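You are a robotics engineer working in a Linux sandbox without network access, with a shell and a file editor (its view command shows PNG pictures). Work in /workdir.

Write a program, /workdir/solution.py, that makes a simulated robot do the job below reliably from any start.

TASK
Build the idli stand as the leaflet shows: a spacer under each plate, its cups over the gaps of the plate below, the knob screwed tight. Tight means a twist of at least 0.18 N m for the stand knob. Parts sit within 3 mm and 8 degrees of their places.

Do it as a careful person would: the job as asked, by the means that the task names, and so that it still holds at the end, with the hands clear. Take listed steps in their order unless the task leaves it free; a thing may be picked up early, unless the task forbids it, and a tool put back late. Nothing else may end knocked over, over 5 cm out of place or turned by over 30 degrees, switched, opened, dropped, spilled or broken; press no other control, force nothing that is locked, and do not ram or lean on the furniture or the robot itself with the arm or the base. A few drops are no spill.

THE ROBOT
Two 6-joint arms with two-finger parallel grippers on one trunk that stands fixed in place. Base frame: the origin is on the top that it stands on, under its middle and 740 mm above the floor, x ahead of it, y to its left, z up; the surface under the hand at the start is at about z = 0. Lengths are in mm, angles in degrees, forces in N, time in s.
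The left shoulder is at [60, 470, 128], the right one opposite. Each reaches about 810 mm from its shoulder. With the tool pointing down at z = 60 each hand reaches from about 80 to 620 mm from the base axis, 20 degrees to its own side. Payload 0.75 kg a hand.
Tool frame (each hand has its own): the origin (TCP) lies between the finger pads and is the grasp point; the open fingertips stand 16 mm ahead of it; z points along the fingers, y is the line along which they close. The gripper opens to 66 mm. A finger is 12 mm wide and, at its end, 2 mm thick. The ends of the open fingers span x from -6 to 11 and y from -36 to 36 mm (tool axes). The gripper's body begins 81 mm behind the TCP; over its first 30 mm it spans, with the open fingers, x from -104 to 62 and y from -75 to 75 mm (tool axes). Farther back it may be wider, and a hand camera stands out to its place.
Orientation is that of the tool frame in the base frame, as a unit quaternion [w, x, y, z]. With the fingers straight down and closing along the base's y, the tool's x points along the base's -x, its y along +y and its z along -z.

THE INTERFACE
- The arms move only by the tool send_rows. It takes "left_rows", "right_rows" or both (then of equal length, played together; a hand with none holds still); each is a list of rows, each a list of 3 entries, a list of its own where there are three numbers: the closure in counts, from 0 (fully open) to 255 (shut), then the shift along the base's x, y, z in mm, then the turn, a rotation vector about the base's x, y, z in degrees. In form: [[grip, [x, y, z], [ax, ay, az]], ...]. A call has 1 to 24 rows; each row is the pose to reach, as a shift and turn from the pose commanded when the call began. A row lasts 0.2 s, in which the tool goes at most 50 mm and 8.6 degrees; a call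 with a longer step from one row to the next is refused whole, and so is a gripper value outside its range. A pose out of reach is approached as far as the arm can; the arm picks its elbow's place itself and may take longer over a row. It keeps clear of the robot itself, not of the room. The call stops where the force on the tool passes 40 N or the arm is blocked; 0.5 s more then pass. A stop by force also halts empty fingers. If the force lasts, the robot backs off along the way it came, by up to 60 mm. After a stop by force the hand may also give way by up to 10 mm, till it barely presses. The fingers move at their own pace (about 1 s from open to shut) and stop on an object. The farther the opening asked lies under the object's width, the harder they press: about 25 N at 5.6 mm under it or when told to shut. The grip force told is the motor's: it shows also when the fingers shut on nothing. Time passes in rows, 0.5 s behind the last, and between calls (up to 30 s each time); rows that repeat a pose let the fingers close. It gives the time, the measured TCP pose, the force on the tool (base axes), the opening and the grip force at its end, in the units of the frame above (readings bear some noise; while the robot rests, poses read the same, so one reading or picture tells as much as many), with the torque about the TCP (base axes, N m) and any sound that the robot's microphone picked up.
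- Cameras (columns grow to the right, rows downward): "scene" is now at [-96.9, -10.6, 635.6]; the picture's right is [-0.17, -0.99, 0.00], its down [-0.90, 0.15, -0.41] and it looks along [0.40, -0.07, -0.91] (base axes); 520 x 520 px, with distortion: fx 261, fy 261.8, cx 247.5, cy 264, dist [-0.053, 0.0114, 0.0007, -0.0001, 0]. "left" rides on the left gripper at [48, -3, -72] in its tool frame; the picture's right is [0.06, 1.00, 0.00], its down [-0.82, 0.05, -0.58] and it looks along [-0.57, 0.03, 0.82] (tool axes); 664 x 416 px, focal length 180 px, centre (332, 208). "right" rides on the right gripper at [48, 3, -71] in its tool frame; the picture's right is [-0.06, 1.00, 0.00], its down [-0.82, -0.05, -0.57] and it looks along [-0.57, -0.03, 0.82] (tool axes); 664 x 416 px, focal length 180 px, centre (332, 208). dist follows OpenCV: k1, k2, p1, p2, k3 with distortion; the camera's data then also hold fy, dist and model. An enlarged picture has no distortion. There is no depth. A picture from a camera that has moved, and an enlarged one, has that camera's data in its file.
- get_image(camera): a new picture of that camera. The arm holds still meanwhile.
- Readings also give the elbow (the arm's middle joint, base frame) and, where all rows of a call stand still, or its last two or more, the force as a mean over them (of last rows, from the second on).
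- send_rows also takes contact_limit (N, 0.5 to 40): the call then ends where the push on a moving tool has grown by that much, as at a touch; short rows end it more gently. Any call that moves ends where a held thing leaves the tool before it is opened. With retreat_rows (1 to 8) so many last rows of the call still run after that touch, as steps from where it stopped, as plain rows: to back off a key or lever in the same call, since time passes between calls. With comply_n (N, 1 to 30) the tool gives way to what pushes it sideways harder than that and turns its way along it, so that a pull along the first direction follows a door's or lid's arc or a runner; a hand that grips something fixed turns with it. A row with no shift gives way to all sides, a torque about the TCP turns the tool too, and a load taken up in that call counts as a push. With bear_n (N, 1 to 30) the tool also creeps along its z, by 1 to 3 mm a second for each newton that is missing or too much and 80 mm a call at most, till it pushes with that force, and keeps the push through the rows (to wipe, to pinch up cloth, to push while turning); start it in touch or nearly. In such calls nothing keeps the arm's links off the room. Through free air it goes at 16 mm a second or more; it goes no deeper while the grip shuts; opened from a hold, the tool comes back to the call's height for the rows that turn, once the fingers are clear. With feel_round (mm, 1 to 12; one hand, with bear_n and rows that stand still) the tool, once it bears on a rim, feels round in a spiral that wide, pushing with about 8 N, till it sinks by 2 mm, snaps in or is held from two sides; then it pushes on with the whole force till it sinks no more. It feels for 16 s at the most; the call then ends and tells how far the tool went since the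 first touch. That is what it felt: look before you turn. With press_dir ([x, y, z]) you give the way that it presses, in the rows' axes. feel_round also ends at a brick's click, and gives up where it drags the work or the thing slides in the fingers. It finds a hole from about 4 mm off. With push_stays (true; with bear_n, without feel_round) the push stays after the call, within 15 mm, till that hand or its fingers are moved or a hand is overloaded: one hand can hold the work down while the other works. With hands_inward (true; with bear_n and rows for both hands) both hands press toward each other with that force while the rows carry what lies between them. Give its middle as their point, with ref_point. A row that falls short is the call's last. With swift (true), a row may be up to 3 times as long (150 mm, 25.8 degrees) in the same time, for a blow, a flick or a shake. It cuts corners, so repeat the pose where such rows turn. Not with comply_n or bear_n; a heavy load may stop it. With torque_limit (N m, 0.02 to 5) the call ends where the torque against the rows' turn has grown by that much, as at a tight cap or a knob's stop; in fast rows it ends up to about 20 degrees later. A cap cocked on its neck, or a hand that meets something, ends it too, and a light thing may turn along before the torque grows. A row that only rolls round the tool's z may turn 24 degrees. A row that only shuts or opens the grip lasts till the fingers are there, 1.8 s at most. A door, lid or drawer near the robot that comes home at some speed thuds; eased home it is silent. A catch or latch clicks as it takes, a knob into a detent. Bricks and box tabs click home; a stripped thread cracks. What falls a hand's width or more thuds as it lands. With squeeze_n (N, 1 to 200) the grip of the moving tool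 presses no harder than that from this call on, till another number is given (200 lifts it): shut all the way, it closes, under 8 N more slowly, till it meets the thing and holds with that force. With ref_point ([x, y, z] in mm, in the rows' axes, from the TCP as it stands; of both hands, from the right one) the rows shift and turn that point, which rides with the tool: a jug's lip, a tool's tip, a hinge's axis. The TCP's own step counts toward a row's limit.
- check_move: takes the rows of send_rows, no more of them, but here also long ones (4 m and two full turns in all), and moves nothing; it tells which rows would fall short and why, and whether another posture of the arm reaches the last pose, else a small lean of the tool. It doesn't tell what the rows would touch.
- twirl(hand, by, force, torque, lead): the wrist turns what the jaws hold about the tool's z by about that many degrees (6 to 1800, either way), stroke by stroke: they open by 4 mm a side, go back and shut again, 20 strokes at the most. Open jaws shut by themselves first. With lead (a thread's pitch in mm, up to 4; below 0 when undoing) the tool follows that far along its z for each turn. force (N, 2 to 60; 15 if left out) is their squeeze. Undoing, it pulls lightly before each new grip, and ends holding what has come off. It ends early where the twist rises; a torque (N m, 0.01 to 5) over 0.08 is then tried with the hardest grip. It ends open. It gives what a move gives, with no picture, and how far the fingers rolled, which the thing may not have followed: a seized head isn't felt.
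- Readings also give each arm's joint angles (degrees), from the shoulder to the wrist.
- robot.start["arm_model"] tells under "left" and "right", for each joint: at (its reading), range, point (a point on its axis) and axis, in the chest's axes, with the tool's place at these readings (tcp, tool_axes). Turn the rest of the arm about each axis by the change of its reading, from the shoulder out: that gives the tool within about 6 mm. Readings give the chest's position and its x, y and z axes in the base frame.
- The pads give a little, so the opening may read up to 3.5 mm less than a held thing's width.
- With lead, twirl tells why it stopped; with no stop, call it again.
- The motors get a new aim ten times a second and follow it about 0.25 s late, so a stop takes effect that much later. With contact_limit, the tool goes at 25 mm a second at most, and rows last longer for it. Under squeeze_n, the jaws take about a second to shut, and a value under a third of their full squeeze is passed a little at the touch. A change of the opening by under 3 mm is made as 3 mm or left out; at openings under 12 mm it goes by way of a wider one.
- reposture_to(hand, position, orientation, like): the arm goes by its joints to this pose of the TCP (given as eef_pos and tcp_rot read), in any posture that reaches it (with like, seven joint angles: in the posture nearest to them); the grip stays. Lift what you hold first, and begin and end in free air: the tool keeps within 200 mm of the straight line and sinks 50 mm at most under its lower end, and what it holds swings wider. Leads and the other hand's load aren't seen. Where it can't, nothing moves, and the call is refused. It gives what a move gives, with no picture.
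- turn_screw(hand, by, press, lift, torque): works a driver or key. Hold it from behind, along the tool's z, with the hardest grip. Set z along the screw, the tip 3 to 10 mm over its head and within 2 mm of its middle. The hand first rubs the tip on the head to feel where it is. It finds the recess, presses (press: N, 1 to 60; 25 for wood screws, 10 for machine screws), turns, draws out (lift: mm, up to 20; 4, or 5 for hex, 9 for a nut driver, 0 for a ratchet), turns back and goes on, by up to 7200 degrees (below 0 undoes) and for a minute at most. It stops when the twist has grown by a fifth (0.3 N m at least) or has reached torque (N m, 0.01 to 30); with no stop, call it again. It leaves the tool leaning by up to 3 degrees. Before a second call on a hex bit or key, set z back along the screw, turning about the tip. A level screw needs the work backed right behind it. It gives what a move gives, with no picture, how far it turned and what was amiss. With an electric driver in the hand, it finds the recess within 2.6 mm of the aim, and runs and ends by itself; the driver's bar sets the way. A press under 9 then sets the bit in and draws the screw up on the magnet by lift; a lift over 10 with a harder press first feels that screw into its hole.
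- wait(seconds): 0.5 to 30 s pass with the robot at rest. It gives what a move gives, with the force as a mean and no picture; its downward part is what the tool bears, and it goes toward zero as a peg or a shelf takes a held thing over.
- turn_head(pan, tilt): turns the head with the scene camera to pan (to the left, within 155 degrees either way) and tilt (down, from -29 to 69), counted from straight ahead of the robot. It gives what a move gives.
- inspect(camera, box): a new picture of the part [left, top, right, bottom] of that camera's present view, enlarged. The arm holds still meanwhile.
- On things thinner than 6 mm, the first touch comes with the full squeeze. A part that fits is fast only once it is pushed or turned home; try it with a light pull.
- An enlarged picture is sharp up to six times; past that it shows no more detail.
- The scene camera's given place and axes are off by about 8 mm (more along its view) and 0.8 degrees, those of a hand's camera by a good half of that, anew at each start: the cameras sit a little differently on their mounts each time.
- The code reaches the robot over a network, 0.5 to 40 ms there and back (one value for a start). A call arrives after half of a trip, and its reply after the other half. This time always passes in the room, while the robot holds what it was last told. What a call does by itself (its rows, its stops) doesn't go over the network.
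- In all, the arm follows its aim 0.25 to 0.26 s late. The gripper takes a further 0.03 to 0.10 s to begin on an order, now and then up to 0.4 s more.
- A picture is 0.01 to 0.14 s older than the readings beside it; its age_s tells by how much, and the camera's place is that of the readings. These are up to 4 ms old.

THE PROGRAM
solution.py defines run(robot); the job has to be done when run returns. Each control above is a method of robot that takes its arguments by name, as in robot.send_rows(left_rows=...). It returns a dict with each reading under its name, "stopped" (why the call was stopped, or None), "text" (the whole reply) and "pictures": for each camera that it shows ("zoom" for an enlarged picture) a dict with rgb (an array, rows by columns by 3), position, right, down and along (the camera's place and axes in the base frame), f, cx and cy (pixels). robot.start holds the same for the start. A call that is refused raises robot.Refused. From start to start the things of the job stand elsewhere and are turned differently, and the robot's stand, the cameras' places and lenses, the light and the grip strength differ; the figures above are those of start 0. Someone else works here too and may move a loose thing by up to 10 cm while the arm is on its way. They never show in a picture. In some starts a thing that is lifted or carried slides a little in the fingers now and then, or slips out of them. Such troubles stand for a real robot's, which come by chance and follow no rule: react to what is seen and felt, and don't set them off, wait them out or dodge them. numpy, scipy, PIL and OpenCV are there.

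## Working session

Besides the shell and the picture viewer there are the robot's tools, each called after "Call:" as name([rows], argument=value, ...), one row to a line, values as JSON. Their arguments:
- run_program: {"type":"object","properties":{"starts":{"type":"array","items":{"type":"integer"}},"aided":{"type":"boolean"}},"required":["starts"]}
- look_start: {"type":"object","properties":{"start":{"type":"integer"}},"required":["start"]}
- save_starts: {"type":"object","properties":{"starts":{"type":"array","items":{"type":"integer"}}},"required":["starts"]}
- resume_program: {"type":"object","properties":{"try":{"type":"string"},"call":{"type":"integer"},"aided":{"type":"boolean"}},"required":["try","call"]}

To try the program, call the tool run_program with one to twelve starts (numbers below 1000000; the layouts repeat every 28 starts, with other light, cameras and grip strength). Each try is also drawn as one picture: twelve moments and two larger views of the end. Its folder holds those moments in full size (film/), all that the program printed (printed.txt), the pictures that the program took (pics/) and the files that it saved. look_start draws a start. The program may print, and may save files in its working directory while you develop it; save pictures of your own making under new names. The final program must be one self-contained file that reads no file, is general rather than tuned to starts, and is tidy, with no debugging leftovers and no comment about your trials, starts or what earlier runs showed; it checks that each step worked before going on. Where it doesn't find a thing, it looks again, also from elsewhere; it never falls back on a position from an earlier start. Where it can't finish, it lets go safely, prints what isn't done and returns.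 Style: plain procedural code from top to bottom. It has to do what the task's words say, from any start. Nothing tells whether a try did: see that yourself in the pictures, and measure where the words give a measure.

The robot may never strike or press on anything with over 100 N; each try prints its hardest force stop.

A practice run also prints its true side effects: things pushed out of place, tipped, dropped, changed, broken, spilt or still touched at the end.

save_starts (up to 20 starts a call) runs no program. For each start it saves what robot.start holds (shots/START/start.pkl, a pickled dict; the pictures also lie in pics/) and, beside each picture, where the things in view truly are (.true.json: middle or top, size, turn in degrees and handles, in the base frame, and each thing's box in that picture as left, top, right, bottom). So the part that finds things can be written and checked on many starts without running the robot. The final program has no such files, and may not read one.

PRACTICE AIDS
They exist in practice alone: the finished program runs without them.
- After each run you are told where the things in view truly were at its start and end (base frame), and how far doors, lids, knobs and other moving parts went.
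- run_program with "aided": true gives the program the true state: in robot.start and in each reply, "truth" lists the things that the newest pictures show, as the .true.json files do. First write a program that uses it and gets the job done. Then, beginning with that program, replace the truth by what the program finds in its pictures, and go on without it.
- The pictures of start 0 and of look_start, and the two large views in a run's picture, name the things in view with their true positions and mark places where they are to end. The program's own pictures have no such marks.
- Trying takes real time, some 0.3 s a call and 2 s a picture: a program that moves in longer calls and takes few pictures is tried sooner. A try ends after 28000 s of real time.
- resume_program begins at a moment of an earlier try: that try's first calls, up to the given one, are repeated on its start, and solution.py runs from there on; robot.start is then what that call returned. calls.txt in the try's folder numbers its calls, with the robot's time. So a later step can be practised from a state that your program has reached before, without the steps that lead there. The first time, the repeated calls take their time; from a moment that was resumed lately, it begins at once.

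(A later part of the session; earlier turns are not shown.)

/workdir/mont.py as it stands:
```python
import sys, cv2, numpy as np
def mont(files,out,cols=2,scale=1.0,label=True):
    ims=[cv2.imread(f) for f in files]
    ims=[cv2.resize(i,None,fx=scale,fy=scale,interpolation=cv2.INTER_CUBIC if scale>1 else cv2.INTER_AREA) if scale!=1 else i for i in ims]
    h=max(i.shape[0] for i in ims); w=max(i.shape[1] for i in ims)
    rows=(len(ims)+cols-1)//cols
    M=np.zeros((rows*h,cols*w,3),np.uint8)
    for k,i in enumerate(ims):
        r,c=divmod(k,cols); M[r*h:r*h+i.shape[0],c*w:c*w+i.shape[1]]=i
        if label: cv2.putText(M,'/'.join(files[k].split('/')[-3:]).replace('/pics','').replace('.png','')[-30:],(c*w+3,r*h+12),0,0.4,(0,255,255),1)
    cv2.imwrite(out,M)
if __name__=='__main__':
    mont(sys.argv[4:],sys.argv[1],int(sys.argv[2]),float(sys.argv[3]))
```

```bash
mkdir -p /workdir/dev; cd /workdir; cat > dev/base.py <<'E'
import pickle, time, numpy as np, cv2
from scipy.spatial.transform import Rotation as Rot
S={}
def T_of(R,p):
    T=np.eye(4); T[:3,:3]=R; T[:3,3]=p; return T
def rv(v): return Rot.from_rotvec(np.asarray(v,float),degrees=True).as_matrix()
def rvec(R): return Rot.from_matrix(R).as_rotvec(degrees=True)
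def pose(h,r=None):
    r=r or S['r']
    w,x,y,z=r[h+'_tcp_rot']
    return T_of(Rot.from_quat([x,y,z,w]).as_matrix(),r[h+'_eef_pos'])
def joints(h,r=None): return np.array((r or S['r'])[h+'_joint angles'],float)
def fk(h,q):
    m=S['model'][h]; T=np.eye(4)
    for a,p,d in zip(m['axis'],m['point'],np.asarray(q)-m['at']):
        R=rv(np.array(a)*d); T=T@T_of(R,p-R@p)
    T=T@T_of(np.array(m['tool_axes']).T,m['tcp']); T[:3,3]+=S['chest']
    return T
def init(robot):
    S['robot']=robot; S['r']=robot.start
    S['model']=robot.start['arm_model']; S['chest']=np.array(robot.start['chest position'])
    S['grip']={'left':0,'right':0}
def send(h,rows,**k):
    r=S['robot'].send_rows(**{h+'_rows':rows},**k); S['r']=r
    if r['stopped']: print('STOP',r['stopped'])
    return r
def row(h,T,T0): return [S['grip'][h],[float(v) for v in T[:3,3]-T0[:3,3]],[float(v) for v in rvec(T[:3,:3]@T0[:3,:3].T)]]
def move(h,T,step=30,astep=7,**k):
    T0=pose(h); d=T[:3,3]-T0[:3,3]; a=rvec(T[:3,:3]@T0[:3,:3].T)
    n=int(max(1,np.ceil(np.linalg.norm(d)/step),np.ceil(np.linalg.norm(a)/astep)))
    left=n
    while left:
        m=min(left,24); left-=m
        r=send(h,[[S['grip'][h],list(d*(i+1)/n),list(a*(i+1)/n)] for i in range(m)],**k)
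        if r['stopped']: break
    return r
def tool(p,az,tilt):
    "tool leaning by tilt toward azimuth az, camera behind"
    return T_of(rv([0,0,az])@rv([0,-tilt,0])@np.diag([-1.,1,-1]),p)
def azim(h,p): return np.degrees(np.arctan2(p[1]-(470 if h=='left' else -470),p[0]-60))
def snap(cam,name,box=None):
    rb=S['robot']
    r=rb.inspect(camera=cam,box=[int(v) for v in box]) if box is not None else rb.get_image(camera=cam)
    pic=r['pictures']['zoom' if box is not None else cam]
    pickle.dump(dict(pic=pic,r={k:v for k,v in S['r'].items() if k!='pictures'},truth=r.get('truth')),open(name+'.pkl','wb'))
    return pic
E
cat dev/base.py > solution.py; cat >> solution.py <<'E'
def run(robot):
    init(robot); h='right'
    p=[230,-70,230]
    move(h,tool(p,azim(h,p),15))
    q0=joints(h); T0=fk(h,q0); print(np.round(T0-pose(h),3))
    cur=np.zeros(7); log=[]
    mask=np.array([1,1,0,1,1,1,1.])
    def go(seq):
        nonlocal cur
        Tc=fk(h,q0+cur)
        r=send(h,[row(h,fk(h,q0+s),Tc) for s in seq]); cur=seq[-1]
        log.append((cur,pose(h),joints(h)))
        return np.round(joints(h)-q0-cur,2)
    for a in list(np.arange(0,2.1,.5))+list(np.arange(1.75,-1.1,-.25))+list(np.arange(-.75,1.3,.25)):
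        print('tri',a,go([mask*a]))
    rng=np.random.default_rng(0)
    for amp,n,rep in ((1.2,22,1),(1.2,12,2),(2.0,22,1),(1.2,10,1)):
        for k in range(5):
            go([mask*rng.choice([-1,1],7)*1.5])
            seq=[mask*amp*np.array([.5,1,0,1,1,1,1])*(1-i/(n-1))*(-1)**i for i in range(n) for _ in range(rep)]
            e=go(seq)
            print('dither',amp,n,rep,e,np.round(pose(h)[:3,3]-T0[:3,3],1))
    pickle.dump(log,open('log.pkl','wb'))
E
```

```text
(no output)
```

Call:
run_program(starts=[0], aided=true)

```text
start 0: the program crashed; ended at 51 s after 39 calls; force stops 0; side effects: none; picture: runs/004_start0/film.png
truly, at the start (base frame, mm): idli stand base middle [202.0, -70.0, 79.0], turned -103.0 degrees; spacer middle [364.0, 172.0, 8.0], turned -82.0 degrees; idli plate middle [115.0, 168.0, 13.0], turned 97.0 degrees; spacer middle [300.0, 254.0, 8.0], turned 66.0 degrees; idli plate middle [232.0, -314.0, 13.0], turned -140.0 degrees; spacer middle [254.0, 93.0, 8.0], turned -25.0 degrees; idli plate middle [511.0, -255.0, 13.0], turned -75.0 degrees; stand knob middle [356.0, 13.0, 17.0], turned -24.0 degrees; leaflet middle [564.0, 126.0, 133.0], turned -90.0 degrees
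truly, at the end (base frame, mm): idli stand base middle [202.0, -70.0, 79.0], turned -103.0 degrees; spacer middle [364.0, 172.0, 8.0], turned -82.0 degrees; idli plate middle [115.0, 168.0, 13.0], turned 97.0 degrees; spacer middle [300.0, 254.0, 8.0], turned 66.0 degrees; idli plate middle [232.0, -314.0, 13.0], turned -140.0 degrees; spacer middle [254.0, 93.0, 8.0], turned -25.0 degrees; idli plate middle [511.0, -255.0, 13.0], turned -75.0 degrees; stand knob middle [356.0, 13.0, 17.0], turned -24.0 degrees; leaflet middle [564.0, 126.0, 133.0], turned -90.0 degrees
[[-0.     0.    -0.001 -0.158]
 [ 0.     0.     0.     0.186]
 [-0.     0.001  0.     0.016]
 [ 0.     0.     0.     0.   ]]
tri 0.0 [ 0.   0.   0.   0.   0.  -0.1 -0.1]
tri 0.5 [-0.1  0.   0.  -0.7 -0.2  0.  -0.6]
tri 1.0 [-0.1  0.2  0.  -1.  -0.1  0.  -0.7]
tri 1.5 [-0.1  0.   0.  -0.9  0.  -0.2 -0.8]
tri 2.0 [-0.2 -0.2  0.  -0.6  0.  -0.5 -0.9]
tri 1.75 [ 0.05  0.15  0.   -0.35  0.05 -0.15 -0.65]
tri 1.5 [ 0.3  0.4  0.  -0.1  0.2 -0.1 -0.4]
tri 1.25 [ 0.45  0.65  0.    0.05  0.05  0.05 -0.15]
tri 1.0 [0.5 0.9 0.  0.  0.  0.  0. ]
tri 0.75 [ 0.55  1.15  0.    0.15  0.15 -0.25  0.05]
tri 0.5 [ 0.5  1.4  0.   0.   0.3 -0.1  0. ]
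tri 0.25 [ 0.45  1.35  0.   -0.05  0.05  0.05 -0.05]
tri 0.0 [ 0.5  1.3  0.   0.   0.2 -0.1  0. ]
tri -0.25 [ 0.35  1.45  0.   -0.05  0.35  0.05 -0.15]
tri -0.5 [ 0.6  1.4  0.  -0.1  0.   0.   0.1]
tri -0.75 [ 0.35  1.35  0.   -0.15  0.25  0.15 -0.05]
tri -1.0 [ 0.5  1.1  0.   0.   0.2 -0.3  0.1]
tri -0.75 [ 0.25  0.85  0.   -0.25 -0.05 -0.25 -0.15]
tri -0.5 [ 0.   0.6  0.  -0.5  0.  -0.5 -0.4]
tri -0.25 [-0.25  0.35  0.   -0.75  0.15 -0.15 -0.65]
tri 0.0 [-0.3  0.1  0.  -0.6  0.2 -0.5 -0.7]
tri 0.25 [ 0.05  0.05  0.   -0.85 -0.25 -0.25 -0.35]
tri 0.5 [-0.1  0.3  0.  -1.  -0.1 -0.1 -0.6]
tri 0.75 [-0.05  0.15  0.   -1.15 -0.15 -0.05 -0.55]
tri 1.0 [ 0.1  0.1  0.  -1.  -0.2 -0.2 -0.5]
tri 1.25 [ 0.05  0.05  0.   -1.05 -0.15 -0.25 -0.55]
dither 1.2 22 1 [ 0.2  0.8  0.  -0.6 -0.1 -0.2 -0.3] [ 1.   3.9 -1.9]
dither 1.2 22 1 [ 0.2  0.8  0.  -0.6  0.   0.  -0.3] [ 0.3  3.3 -2.1]
dither 1.2 22 1 [ 0.1  1.   0.  -0.7  0.  -0.3 -0.4] [ 1.9  4.8 -3. ]
dither 1.2 22 1 [ 0.2  0.9  0.  -0.6  0.  -0.2 -0.3] [ 0.2  4.6 -3. ]
dither 1.2 22 1 [ 0.1  1.   0.  -0.5  0.2 -0.4 -0.5] [ 0.7  5.1 -4. ]
Traceback (most recent call last):
  File "solution.py", line 67, in run
    e=go(seq)
  File "solution.py", line 57, in go
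    r=send(h,[row(h,fk(h,q0+s),Tc) for s in seq]); cur=seq[-1]
  File "solution.py", line 24, in send
    r=S['robot'].send_rows(**{h+'_rows':rows},**k); S['r']=r
Refused: row 1 steps farther than a row can; nothing moved
```

```bash
cd /workdir; d=$(ls -d runs/* | tail -1); cat $d/printed.txt | cut -c1-600; ls $d
```

```text
[[-0.     0.    -0.001 -0.158]
 [ 0.     0.     0.     0.186]
 [-0.     0.001  0.     0.016]
 [ 0.     0.     0.     0.   ]]
tri 0.0 [ 0.   0.   0.   0.   0.  -0.1 -0.1]
tri 0.5 [-0.1  0.   0.  -0.7 -0.2  0.  -0.6]
tri 1.0 [-0.1  0.2  0.  -1.  -0.1  0.  -0.7]
tri 1.5 [-0.1  0.   0.  -0.9  0.  -0.2 -0.8]
tri 2.0 [-0.2 -0.2  0.  -0.6  0.  -0.5 -0.9]
tri 1.75 [ 0.05  0.15  0.   -0.35  0.05 -0.15 -0.65]
tri 1.5 [ 0.3  0.4  0.  -0.1  0.2 -0.1 -0.4]
tri 1.25 [ 0.45  0.65  0.    0.05  0.05  0.05 -0.15]
tri 1.0 [0.5 0.9 0.  0.  0.  0.  0. ]
tri 0.75 [ 0.55  1.15  0.    0.15  0.15 -0.25  0.05]
tri 0.5 [ 0.5  1.4  0.   0.   0.3 -0.1  0. ]
tri 0.25 [ 0.45  1.35  0.   -0.05  0.05  0.05 -0.05]
tri 0.0 [ 0.5  1.3  0.   0.   0.2 -0.1  0. ]
tri -0.25 [ 0.35  1.45  0.   -0.05  0.35  0.05 -0.15]
tri -0.5 [ 0.6  1.4  0.  -0.1  0.   0.   0.1]
tri -0.75 [ 0.35  1.35  0.   -0.15  0.25  0.15 -0.05]
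tri -1.0 [ 0.5  1.1  0.   0.   0.2 -0.3  0.1]
tri -0.75 [ 0.25  0.85  0.   -0.25 -0.05 -0.25 -0.15]
tri -0.5 [ 0.   0.6  0.  -0.5  0.  -0.5 -0.4]
tri -0.25 [-0.25  0.35  0.   -0.75  0.15 -0.15 -0.65]
tri 0.0 [-0.3  0.1  0.  -0.6  0.2 -0.5 -0.7]
tri 0.25 [ 0.05  0.05  0.   -0.85 -0.25 -0.25 -0.35]
tri 0.5 [-0.1  0.3  0.  -1.  -0.1 -0.1 -0.6]
tri 0.75 [-0.05  0.15  0.   -1.15 -0.15 -0.05 -0.55]
tri 1.0 [ 0.1  0.1  0.  -1.  -0.2 -0.2 -0.5]
tri 1.25 [ 0.05  0.05  0.   -1.05 -0.15 -0.25 -0.55]
dither 1.2 22 1 [ 0.2  0.8  0.  -0.6 -0.1 -0.2 -0.3] [ 1.   3.9 -1.9]
dither 1.2 22 1 [ 0.2  0.8  0.  -0.6  0.   0.  -0.3] [ 0.3  3.3 -2.1]
dither 1.2 22 1 [ 0.1  1.   0.  -0.7  0.  -0.3 -0.4] [ 1.9  4.8 -3. ]
dither 1.2 22 1 [ 0.2  0.9  0.  -0.6  0.  -0.2 -0.3] [ 0.2  4.6 -3. ]
dither 1.2 22 1 [ 0.1  1.   0.  -0.5  0.2 -0.4 -0.5] [ 0.7  5.1 -4. ]
Traceback (most recent call last):
  File "solution.py", line 67, in run
    e=go(seq)
  File "solution.py", line 57, in go
    r=send(h,[row(h,fk(h,q0+s),Tc) for s in seq]); cur=seq[-1]
  File "solution.py", line 24, in send
    r=S['robot'].send_rows(**{h+'_rows':rows},**k); S['r']=r
Refused: row 1 steps farther than a row can; nothing moved
calls.txt
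film
film.png
pics
printed.txt
solution.py
```

```bash
cd /workdir; cat dev/base.py > solution.py; cat >> solution.py <<'E'
def proj(pic,P):
    d=np.asarray(P,float)-pic['position']
    z=d@pic['along']; return np.array([pic['cx']+pic['f']*(d@pic['right'])/z, pic['cy']+pic['f']*(d@pic['down'])/z])
def look(h,name,P,half):
    pic=snap(h,name)
    u,v=proj(pic,P); 
    snap(h,name+'z',[u-half*1.6,v-half,u+half*1.6,v+half])
def run(robot):
    init(robot); h='right'
    B=np.array([202,-70,0.])
    az=azim(h,B); u=np.array([np.cos(np.radians(az)),np.sin(np.radians(az)),0])
    move(h,tool(B+[0,0,230],az,0)); look(h,'a',B+[0,0,100],90)
    move(h,tool(B+[0,0,200]-30*u,az,20)); look(h,'b',B+[0,0,155],50)
    move(h,tool(B+[0,0,175]-40*u,az,50))
    move(h,tool(B+[0,0,150]-35*u,az,50)); look(h,'c',B+[0,0,150],50)
    move(h,tool(B+[0,0,150]-125*u,az,50))
    move(h,tool(B+[0,0,70]-125*u,az,50)); look(h,'d',B+[0,0,45],110)
    move(h,tool(B+[0,0,150]-125*u,az,20))
    P=np.array([232,-314,0.]); az=azim(h,P); u=np.array([np.cos(np.radians(az)),np.sin(np.radians(az)),0])
    move(h,tool(P+[0,0,110]+40*u,az,-25)); look(h,'e',P+[0,0,14],130)
    move(h,tool(P+[0,0,60],az,0)); look(h,'f',P+[0,0,14],50)
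    P=np.array([511,-255,0.]); az=azim(h,P); u=np.array([np.cos(np.radians(az)),np.sin(np.radians(az)),0])
    move(h,tool(P+[0,0,90]-120*u,az,30))
    move(h,tool(P+[0,0,50]-110*u,az,45)); look(h,'g',P+[0,0,14],60)
    h='left'
    P=np.array([300,254,0.]); az=azim(h,P); u=np.array([np.cos(np.radians(az)),np.sin(np.radians(az)),0])
    move(h,tool(P+[0,0,100],az,0))
    move(h,tool(P+[0,0,50]+40*u,az,-10)); look(h,'h',P+[0,0,14],36)
    move(h,tool(P+[0,0,45]-20*u,az,30)); look(h,'i',P+[0,0,8],36)
    P=np.array([356,13,0.]); az=azim(h,P); u=np.array([np.cos(np.radians(az)),np.sin(np.radians(az)),0])
    move(h,tool(P+[0,0,80]-50*u,az,30)); look(h,'j',P+[0,0,16],40)
    move(h,tool(P+[0,0,45]-50*u,az,45)); look(h,'k',P+[0,0,16],40)
    snap('scene','l')
E
```

```text
(no output)
```

Call:
run_program(starts=[0], aided=true)

```text
start 0: the program ran to its end; ended at 27 s after 39 calls; force stops 0; side effects: none; picture: runs/005_start0/film.png
truly, at the start (base frame, mm): idli stand base middle [202.0, -70.0, 79.0], turned -103.0 degrees; spacer middle [364.0, 172.0, 8.0], turned -82.0 degrees; idli plate middle [115.0, 168.0, 13.0], turned 97.0 degrees; spacer middle [300.0, 254.0, 8.0], turned 66.0 degrees; idli plate middle [232.0, -314.0, 13.0], turned -140.0 degrees; spacer middle [254.0, 93.0, 8.0], turned -25.0 degrees; idli plate middle [511.0, -255.0, 13.0], turned -75.0 degrees; stand knob middle [356.0, 13.0, 17.0], turned -24.0 degrees; leaflet middle [564.0, 126.0, 133.0], turned -90.0 degrees
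truly, at the end (base frame, mm): idli stand base middle [202.0, -70.0, 79.0], turned -103.0 degrees; idli plate middle [115.0, 168.0, 13.0], turned 97.0 degrees; spacer middle [300.0, 254.0, 8.0], turned 66.0 degrees; idli plate middle [232.0, -314.0, 13.0], turned -140.0 degrees; spacer middle [254.0, 93.0, 8.0], turned -25.0 degrees; idli plate middle [511.0, -255.0, 13.0], turned -75.0 degrees; stand knob middle [356.0, 13.0, 17.0], turned -24.0 degrees; leaflet middle [564.0, 126.0, 133.0], turned -90.0 degrees
```

```bash
cd /workdir; d=$(ls -d runs/* | tail -1); cat $d/printed.txt | cut -c1-600; ls $d $d/pics; F=($(ls $d/pics/*.png | tail -n +4)); python3 mont.py pics/a.png 2 1 ${F[@]:0:8};  python3 mont.py pics/b.png 2 1 ${F[@]:8:6}; python3 mont.py pics/c.png 2 1 ${F[@]:14:8}
```

```text
runs/005_start0:
a.pkl
az.pkl
b.pkl
bz.pkl
c.pkl
calls.txt
cz.pkl
d.pkl
dz.pkl
e.pkl
ez.pkl
f.pkl
film
film.png
fz.pkl
g.pkl
gz.pkl
h.pkl
hz.pkl
i.pkl
iz.pkl
j.pkl
jz.pkl
k.pkl
kz.pkl
l.pkl
pics
printed.txt
solution.py

runs/005_start0/pics:
000_left.json
000_left.png
000_right.json
000_right.png
000_scene.json
000_scene.png
002_right.json
002_right.png
003_zoom.json
003_zoom.png
005_right.json
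005_right.png
006_zoom.json
006_zoom.png
010_right.json
010_right.png
011_zoom.json
011_zoom.png
014_right.json
014_right.png
015_zoom.json
015_zoom.png
019_right.json
019_right.png
020_zoom.json
020_zoom.png
022_right.json
022_right.png
023_zoom.json
023_zoom.png
027_right.json
027_right.png
028_zoom.json
028_zoom.png
032_left.json
032_left.png
033_zoom.json
033_zoom.png
035_left.json
035_left.png
036_zoom.json
036_zoom.png
038_left.json
038_left.png
039_zoom.json
039_zoom.png
042_left.json
042_left.png
043_zoom.json
043_zoom.png
044_scene.json
044_scene.png
```

View /workdir/pics/a.png

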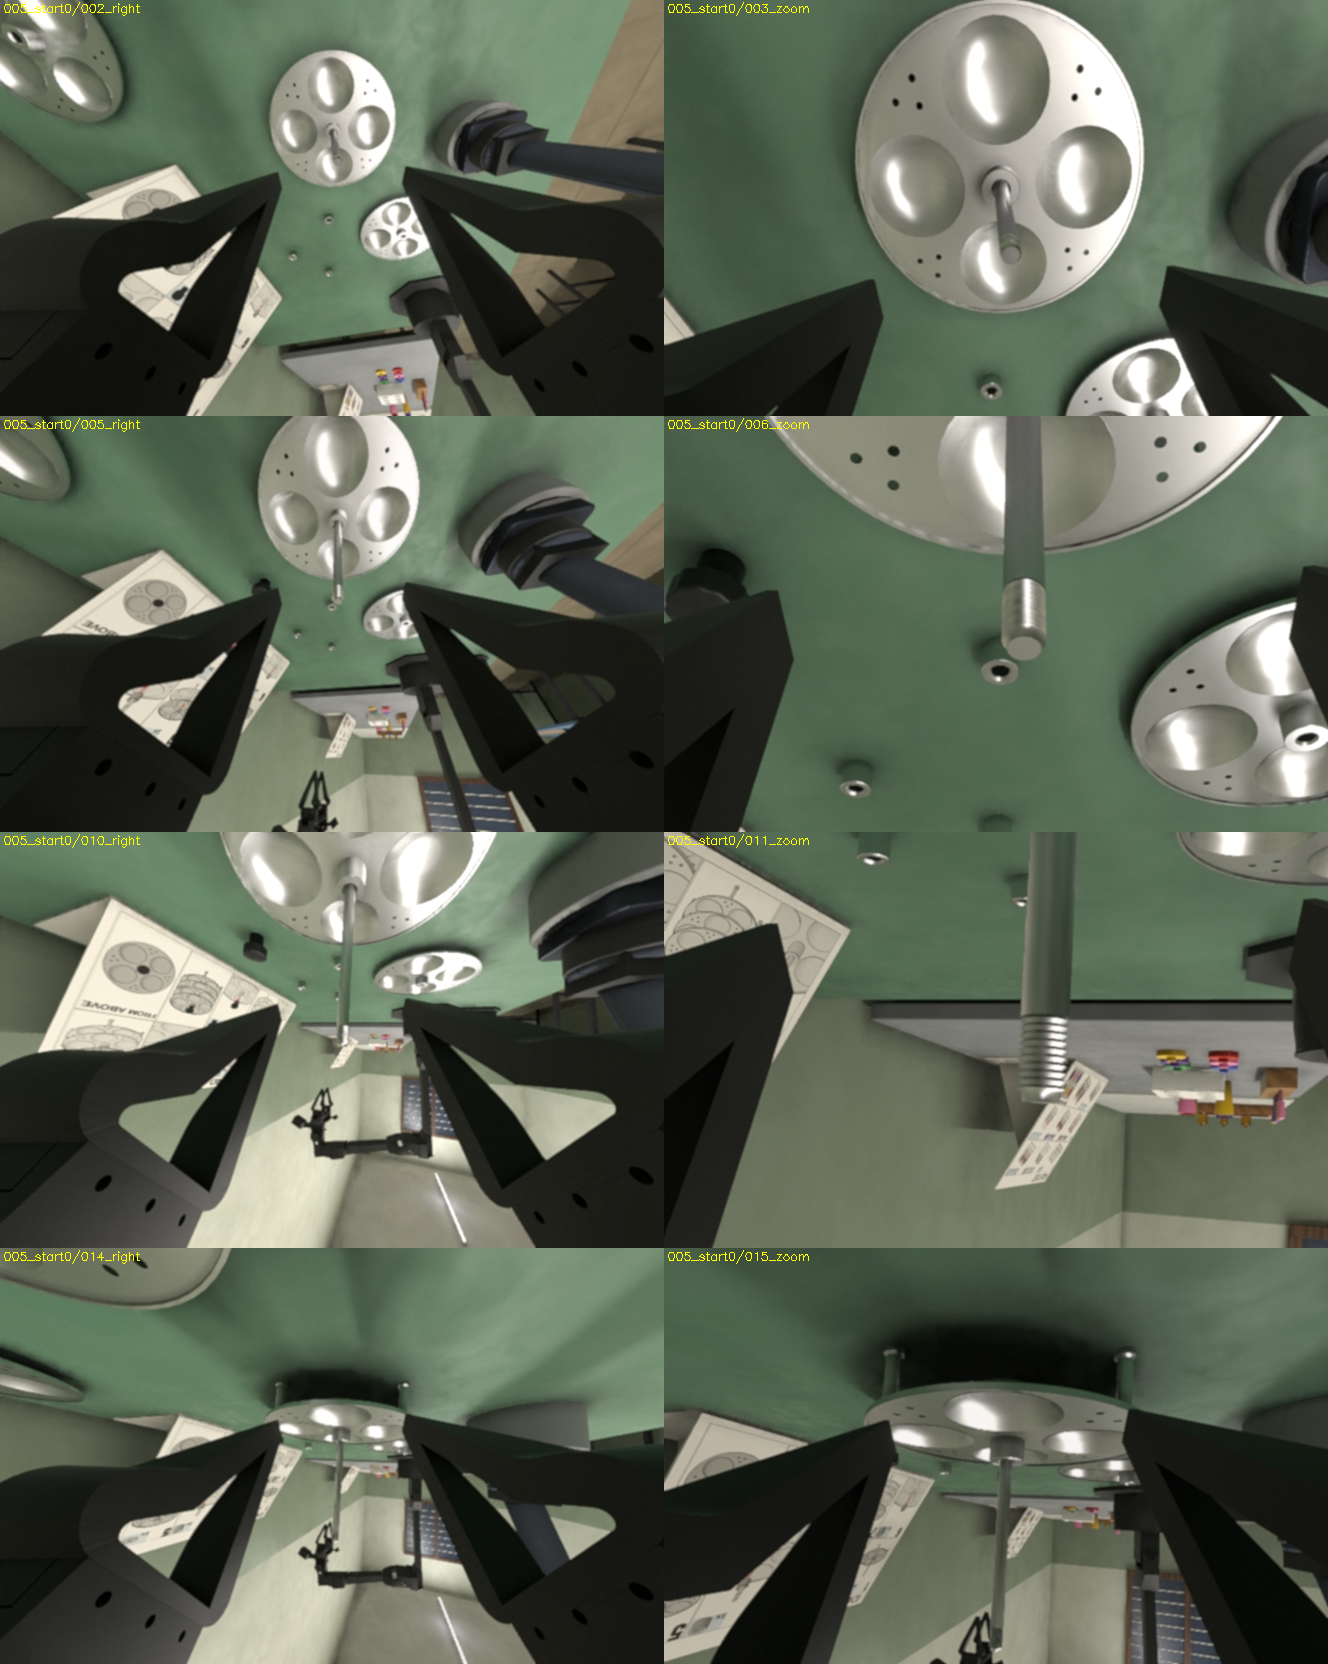

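View /workdir/pics/b.png

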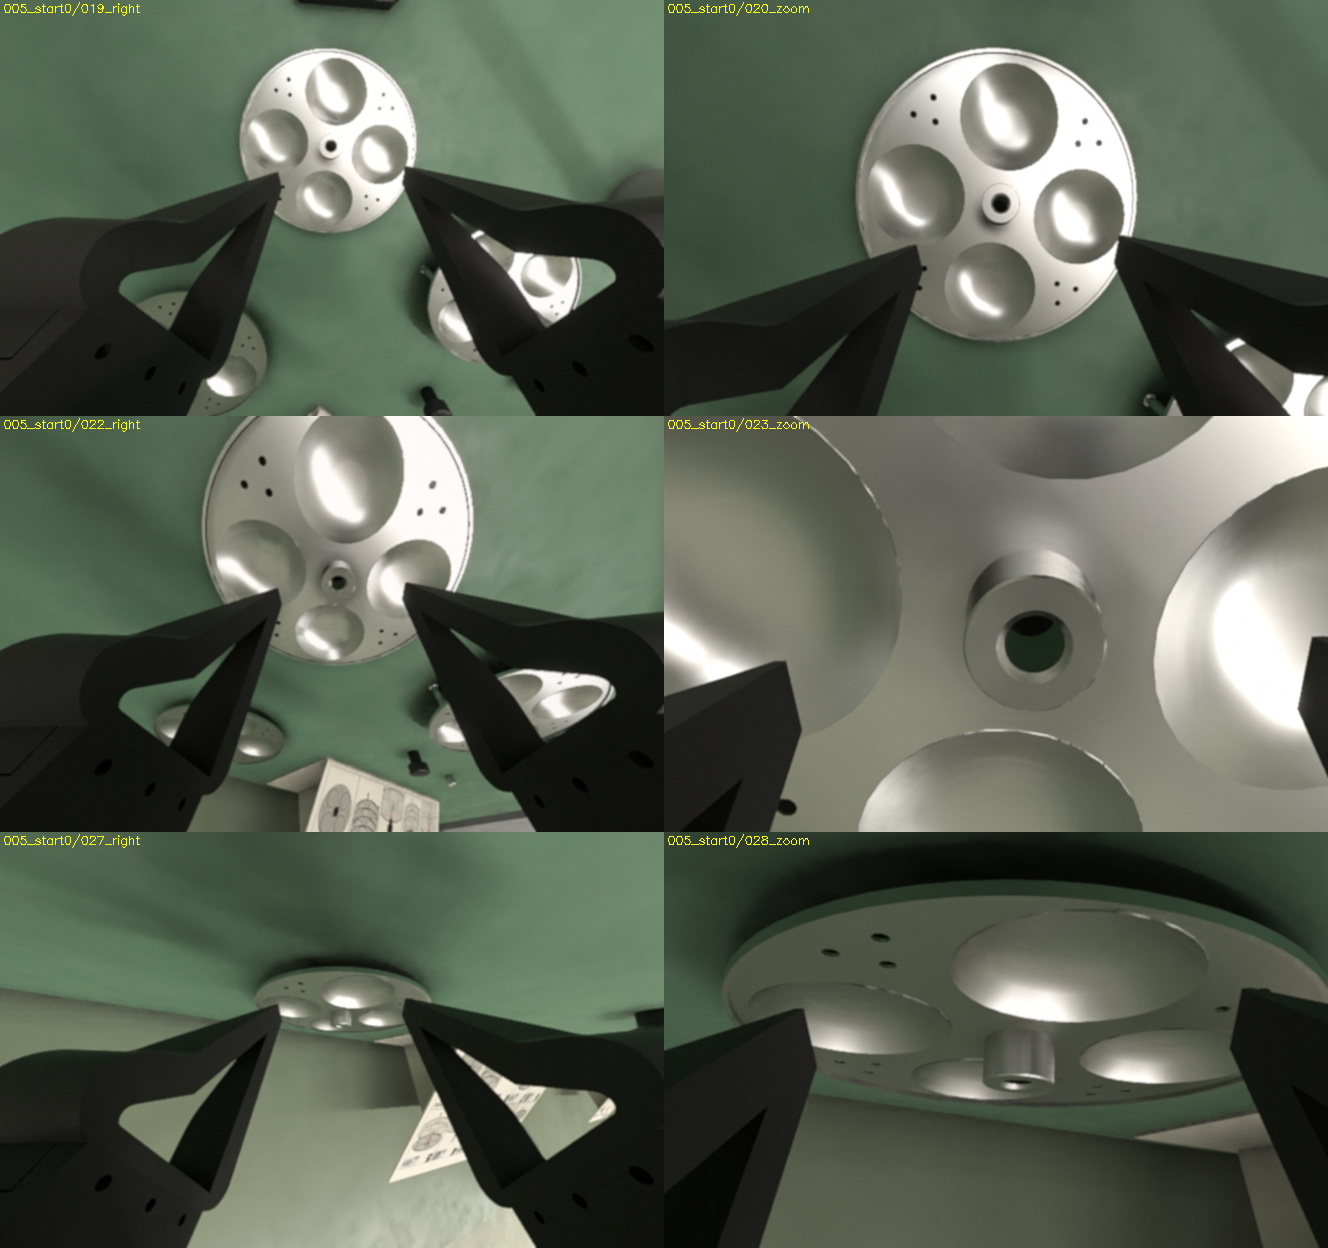

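View /workdir/pics/c.png

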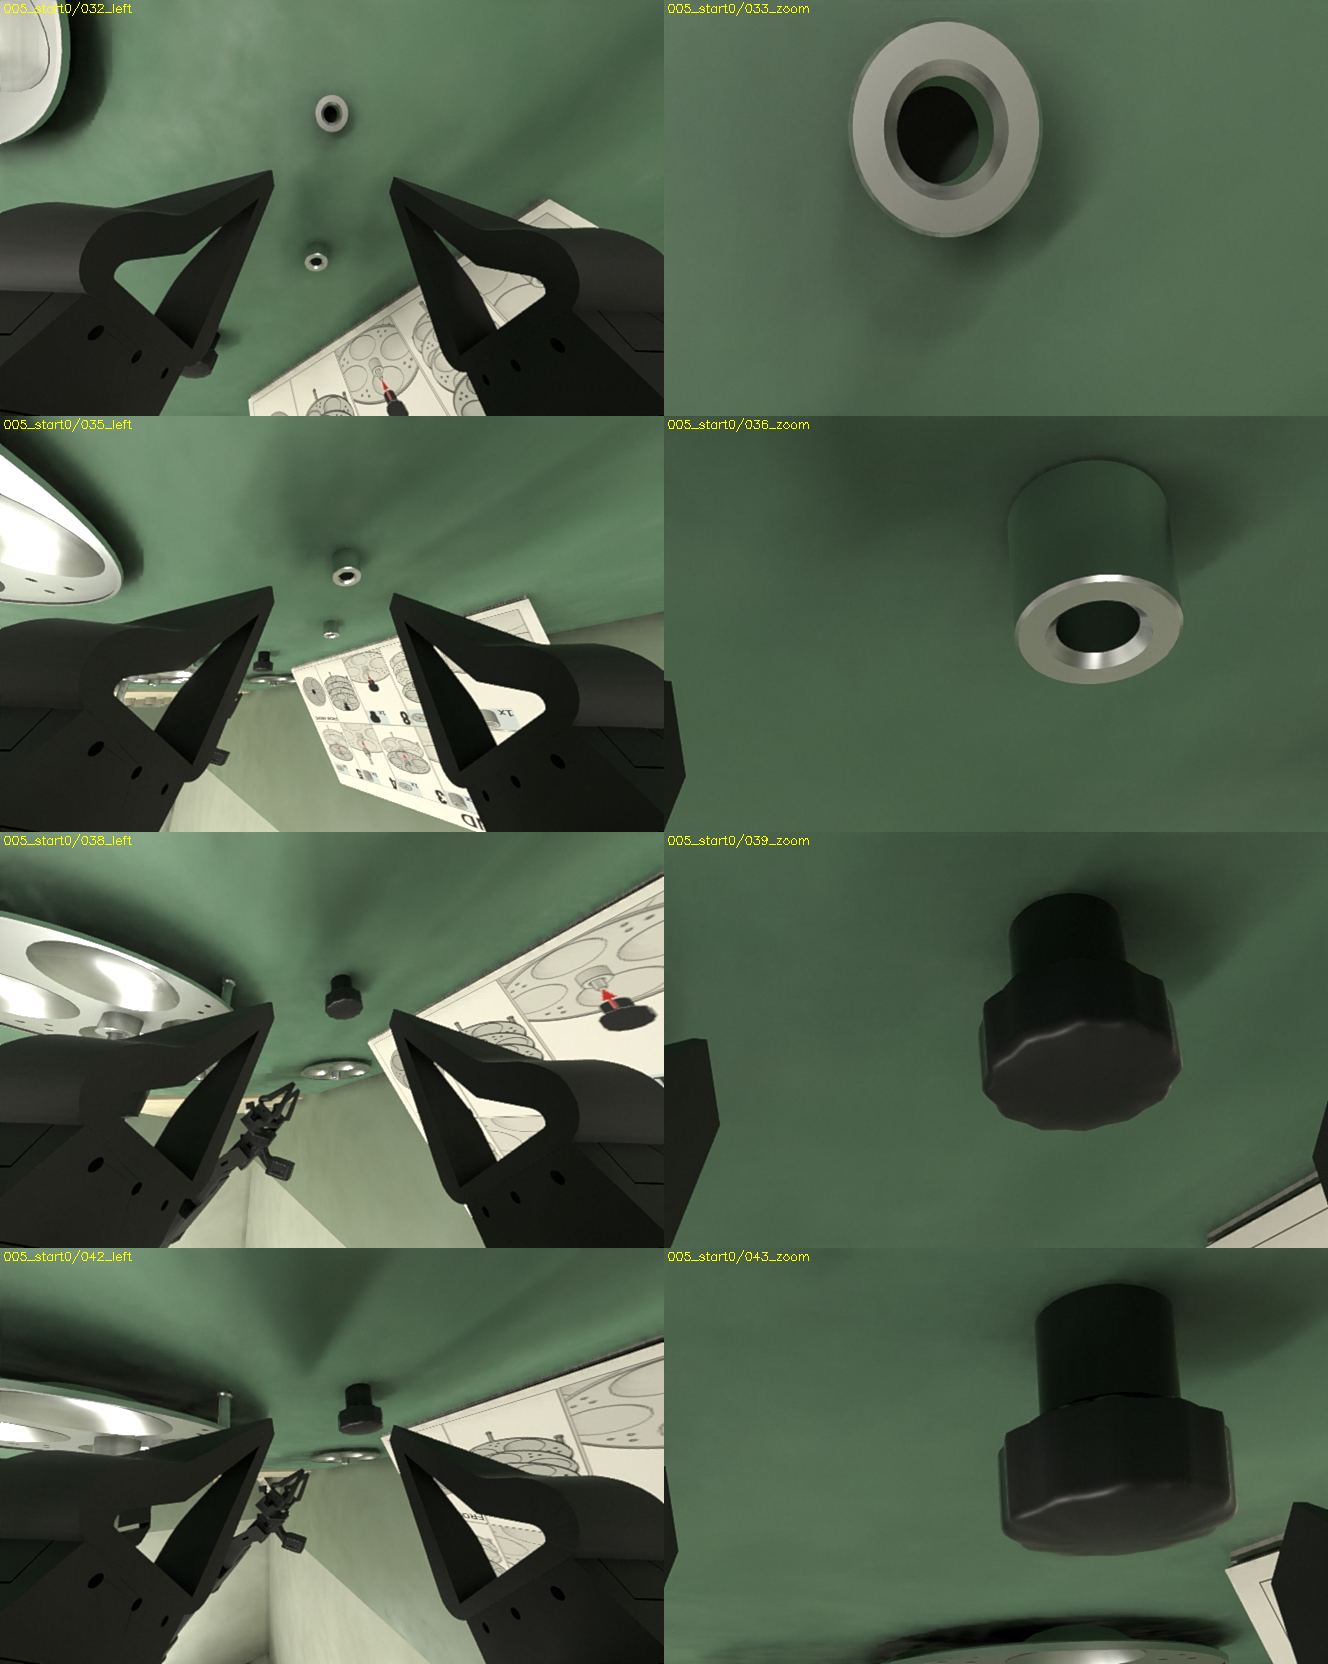

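```bash
cd /workdir; cat > dev/rect.py <<'E'
import pickle,numpy as np,cv2,sys
def load(f): return pickle.load(open(f,'rb'))
def proj(pic,P):
    d=np.asarray(P,float)-pic['position']
    z=d@pic['along']; return np.stack([pic['cx']-.5+pic['f']*(d@pic['right'])/z, pic['cy']-.5+pic['f']*(d@pic['down'])/z],-1)
d=load('runs/005_start0/ez.pkl'); pic=d['pic']
g=cv2.cvtColor(pic['rgb'],cv2.COLOR_RGB2GRAY).astype(np.float32)
def blobs(g,s):
    L=cv2.GaussianBlur(g,(0,0),s*2)-cv2.GaussianBlur(g,(0,0),s)
    m=(L==cv2.dilate(L,np.ones((9,9))))&(L>15)
    return [(int(x),int(y),int(L[y,x])) for y,x in zip(*np.nonzero(m))]
print(blobs(g,2))
print({k:v for k,v in pic.items() if k!='rgb'})
# native vs zoom
n=load('runs/005_start0/e.pkl')['pic']; print({k:v for k,v in n.items() if k!='rgb'})
for a,b in (('e','ez'),('f','fz'),('k','kz'),('b','bz')):
    n=load(f'runs/005_start0/{a}.pkl')['pic'];z=load(f'runs/005_start0/{b}.pkl')['pic']
    s=z['f']/n['f']
    M=np.array([[1/s,0,n['cx']-.5-(z['cx']-.5)/s],[0,1/s,n['cy']-.5-(z['cy']-.5)/s]],np.float32)
    gz=cv2.GaussianBlur(cv2.cvtColor(z['rgb'],cv2.COLOR_RGB2GRAY).astype(np.float32),(0,0),s*.8); gn=cv2.cvtColor(n['rgb'],cv2.COLOR_RGB2GRAY).astype(np.float32)
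    M2=M.copy(); _,M2=cv2.findTransformECC(gz,gn,M2,cv2.MOTION_AFFINE,(3,100,1e-7),None,1)
    c=np.array([332,208,1.]); print(s,(M2-M)@c,M2[0,0]/M[0,0],M2[1,1]/M[1,1])
E
python3 dev/rect.py; python3 - <<'E'
import pickle,numpy as np
from scipy.spatial.transform import Rotation as Rot
for s in range(14):
    st=pickle.load(open(f'/workdir/shots/{s}/start.pkl','rb'))
    o=''
    for h in ('left','right'):
        w,x,y,z=st[h+'_tcp_rot']; R=Rot.from_quat([x,y,z,w]).as_matrix(); p=st['pictures'][h]
        o+=f"{np.round(R.T@(p['position']-st[h+'_eef_pos']),1)} {np.round(R.T@p['right'],3)} {np.round(R.T@p['along'],3)}  "
    print(o)
E
python3 mont.py pics/a.png 3 0.8 shots/{1,2,3,4,5,8,9,10,13}/pics/000_left.png
```

```text
[(329, 44, 21), (319, 45, 21), (309, 46, 20), (302, 47, 20), (360, 48, 16), (284, 52, 21), (378, 53, 18), (274, 56, 21), (392, 59, 19), (259, 64, 20), (351, 66, 19), (332, 67, 23), (416, 74, 20), (376, 80, 25), (236, 81, 15), (429, 85, 20), (382, 87, 26), (306, 88, 22), (386, 95, 25), (269, 97, 74), (440, 97, 19), (390, 109, 24), (249, 114, 57), (452, 114, 19), (271, 121, 62), (421, 121, 62), (390, 125, 23), (461, 131, 19), (388, 134, 22), (385, 141, 22), (414, 143, 56), (435, 143, 56), (468, 149, 19), (470, 155, 20), (372, 158, 23), (280, 159, 15), (366, 162, 23), (355, 166, 26), (287, 167, 15), (343, 167, 26), (349, 167, 27), (473, 169, 18), (412, 172, 20), (421, 172, 19), (474, 176, 19), (389, 182, 24), (475, 190, 20), (454, 198, 24), (341, 199, 40), (475, 204, 20), (456, 205, 24), (340, 208, 42), (373, 211, 15), (457, 214, 24), (474, 217, 19), (323, 221, 26), (456, 223, 23), (458, 239, 32), (250, 248, 19), (353, 255, 19), (432, 256, 28), (427, 258, 28), (453, 262, 37), (259, 268, 22), (393, 283, 49), (254, 287, 19), (445, 288, 20), (411, 289, 53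), (393, 303, 43), (578, 336, 19), (567, 337, 21), (575, 349, 21), (566, 354, 18), (579, 369, 19), (642, 371, 31), (650, 371, 30), (663, 374, 28), (626, 382, 21), (654, 384, 21), (623, 392, 23), (501, 403, 17), (518, 407, 18), (621, 415, 43), (643, 415, 15)]
{'position': array([ 246.9, -292.2,  197.3]), 'right': array([-0.6396,  0.7685, -0.0191]), 'down': array([0.7543, 0.6322, 0.1768]), 'along': array([ 0.148 ,  0.0987, -0.984 ]), 'f': 287.1, 'cx': 338.4, 'cy': 302.2, 'age_s': 0.019}
{'position': array([ 246.8, -292.2,  197.3]), 'right': array([-0.6396,  0.7685, -0.0189]), 'down': array([0.7542, 0.6321, 0.1775]), 'along': array([ 0.1484,  0.0993, -0.9839]), 'f': 179.8, 'cx': 332.0, 'cy': 208.0, 'age_s': 0.023}
1.5967741935483872 [-0.16237746 -0.0297022 ] 1.0021678 1.0018915
4.150723025583981 [ 0.00039974 -0.07730596] 1.0024518 1.0083501
5.1885428253615125 [0.74595086 0.42019673] 1.0059457 0.9936901
4.150723025583981 [-0.03725577 -0.076926  ] 1.0031552 1.0006217
[ 48.3  -2.8 -72.3] [0.061 0.998 0.001] [-0.574  0.035  0.818]  [ 48.1   2.4 -71.6] [-0.058  0.998 -0.   ] [-0.574 -0.033  0.818]  
[ 46.9  -2.4 -72.2] [ 0.062  0.998 -0.001] [-0.574  0.036  0.818]  [ 46.8   3.5 -71.5] [-0.059  0.998 -0.002] [-0.574 -0.033  0.818]  
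[ 48.3  -3.1 -72.1] [0.06  0.998 0.002] [-0.574  0.033  0.818]  [ 48.4   2.1 -71.5] [-0.061  0.998 -0.001] [-0.574 -0.034  0.818]  
[ 48.1  -3.2 -72.2] [ 0.061  0.998 -0.001] [-0.575  0.036  0.818]  [ 48.2   2.5 -71.8] [-0.06   0.998  0.   ] [-0.574 -0.035  0.818]  
[ 48.1  -3.5 -72.4] [ 0.061  0.998 -0.001] [-0.574  0.036  0.818]  [ 50.2   2.6 -70. ] [-0.059  0.998 -0.   ] [-0.573 -0.033  0.819]  
[ 47.8  -3.7 -72.5] [0.061 0.998 0.001] [-0.576  0.034  0.817]  [ 47.5   1.6 -71.4] [-0.06   0.998  0.001] [-0.575 -0.035  0.817]  
[ 47.1  -4.  -72.6] [0.059 0.998 0.   ] [-0.575  0.034  0.817]  [ 47.1   1.8 -71.6] [-0.06   0.998 -0.002] [-0.576 -0.033  0.817]  
[ 47.9  -3.6 -72.6] [0.059 0.998 0.002] [-0.573  0.033  0.819]  [ 47.6   2.2 -71.4] [-0.06   0.998  0.   ] [-0.574 -0.035  0.818]  
[ 48.   -1.7 -72.5] [ 0.059  0.998 -0.001] [-0.573  0.035  0.819]  [ 47.9   4.  -71.4] [-0.062  0.998 -0.001] [-0.575 -0.035  0.818]  
[ 48.3  -3.1 -72.2] [ 0.061  0.998 -0.001] [-0.572  0.036  0.819]  [ 48.4   2.3 -71.6] [-0.057  0.998 -0.001] [-0.574 -0.032  0.818]  
[ 47.8  -3.1 -72.4] [0.058 0.998 0.   ] [-0.574  0.034  0.818]  [ 48.2   2.6 -71.5] [-0.06   0.998 -0.001] [-0.575 -0.034  0.818]  
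[ 47.4  -1.9 -72.5] [0.061 0.998 0.001] [-0.573  0.034  0.819]  [ 47.6   3.9 -71.4] [-0.06   0.998  0.   ] [-0.574 -0.035  0.818]  
[ 48.4  -2.6 -72.4] [ 0.059  0.998 -0.001] [-0.575  0.035  0.817]  [ 48.3   2.9 -71.4] [-0.061  0.998 -0.002] [-0.576 -0.033  0.817]  
[ 48.2  -3.5 -72.4] [0.059 0.998 0.004] [-0.576  0.031  0.817]  [ 48.3   2.4 -71.4] [-0.061  0.998  0.001] [-0.576 -0.036  0.817]  
```

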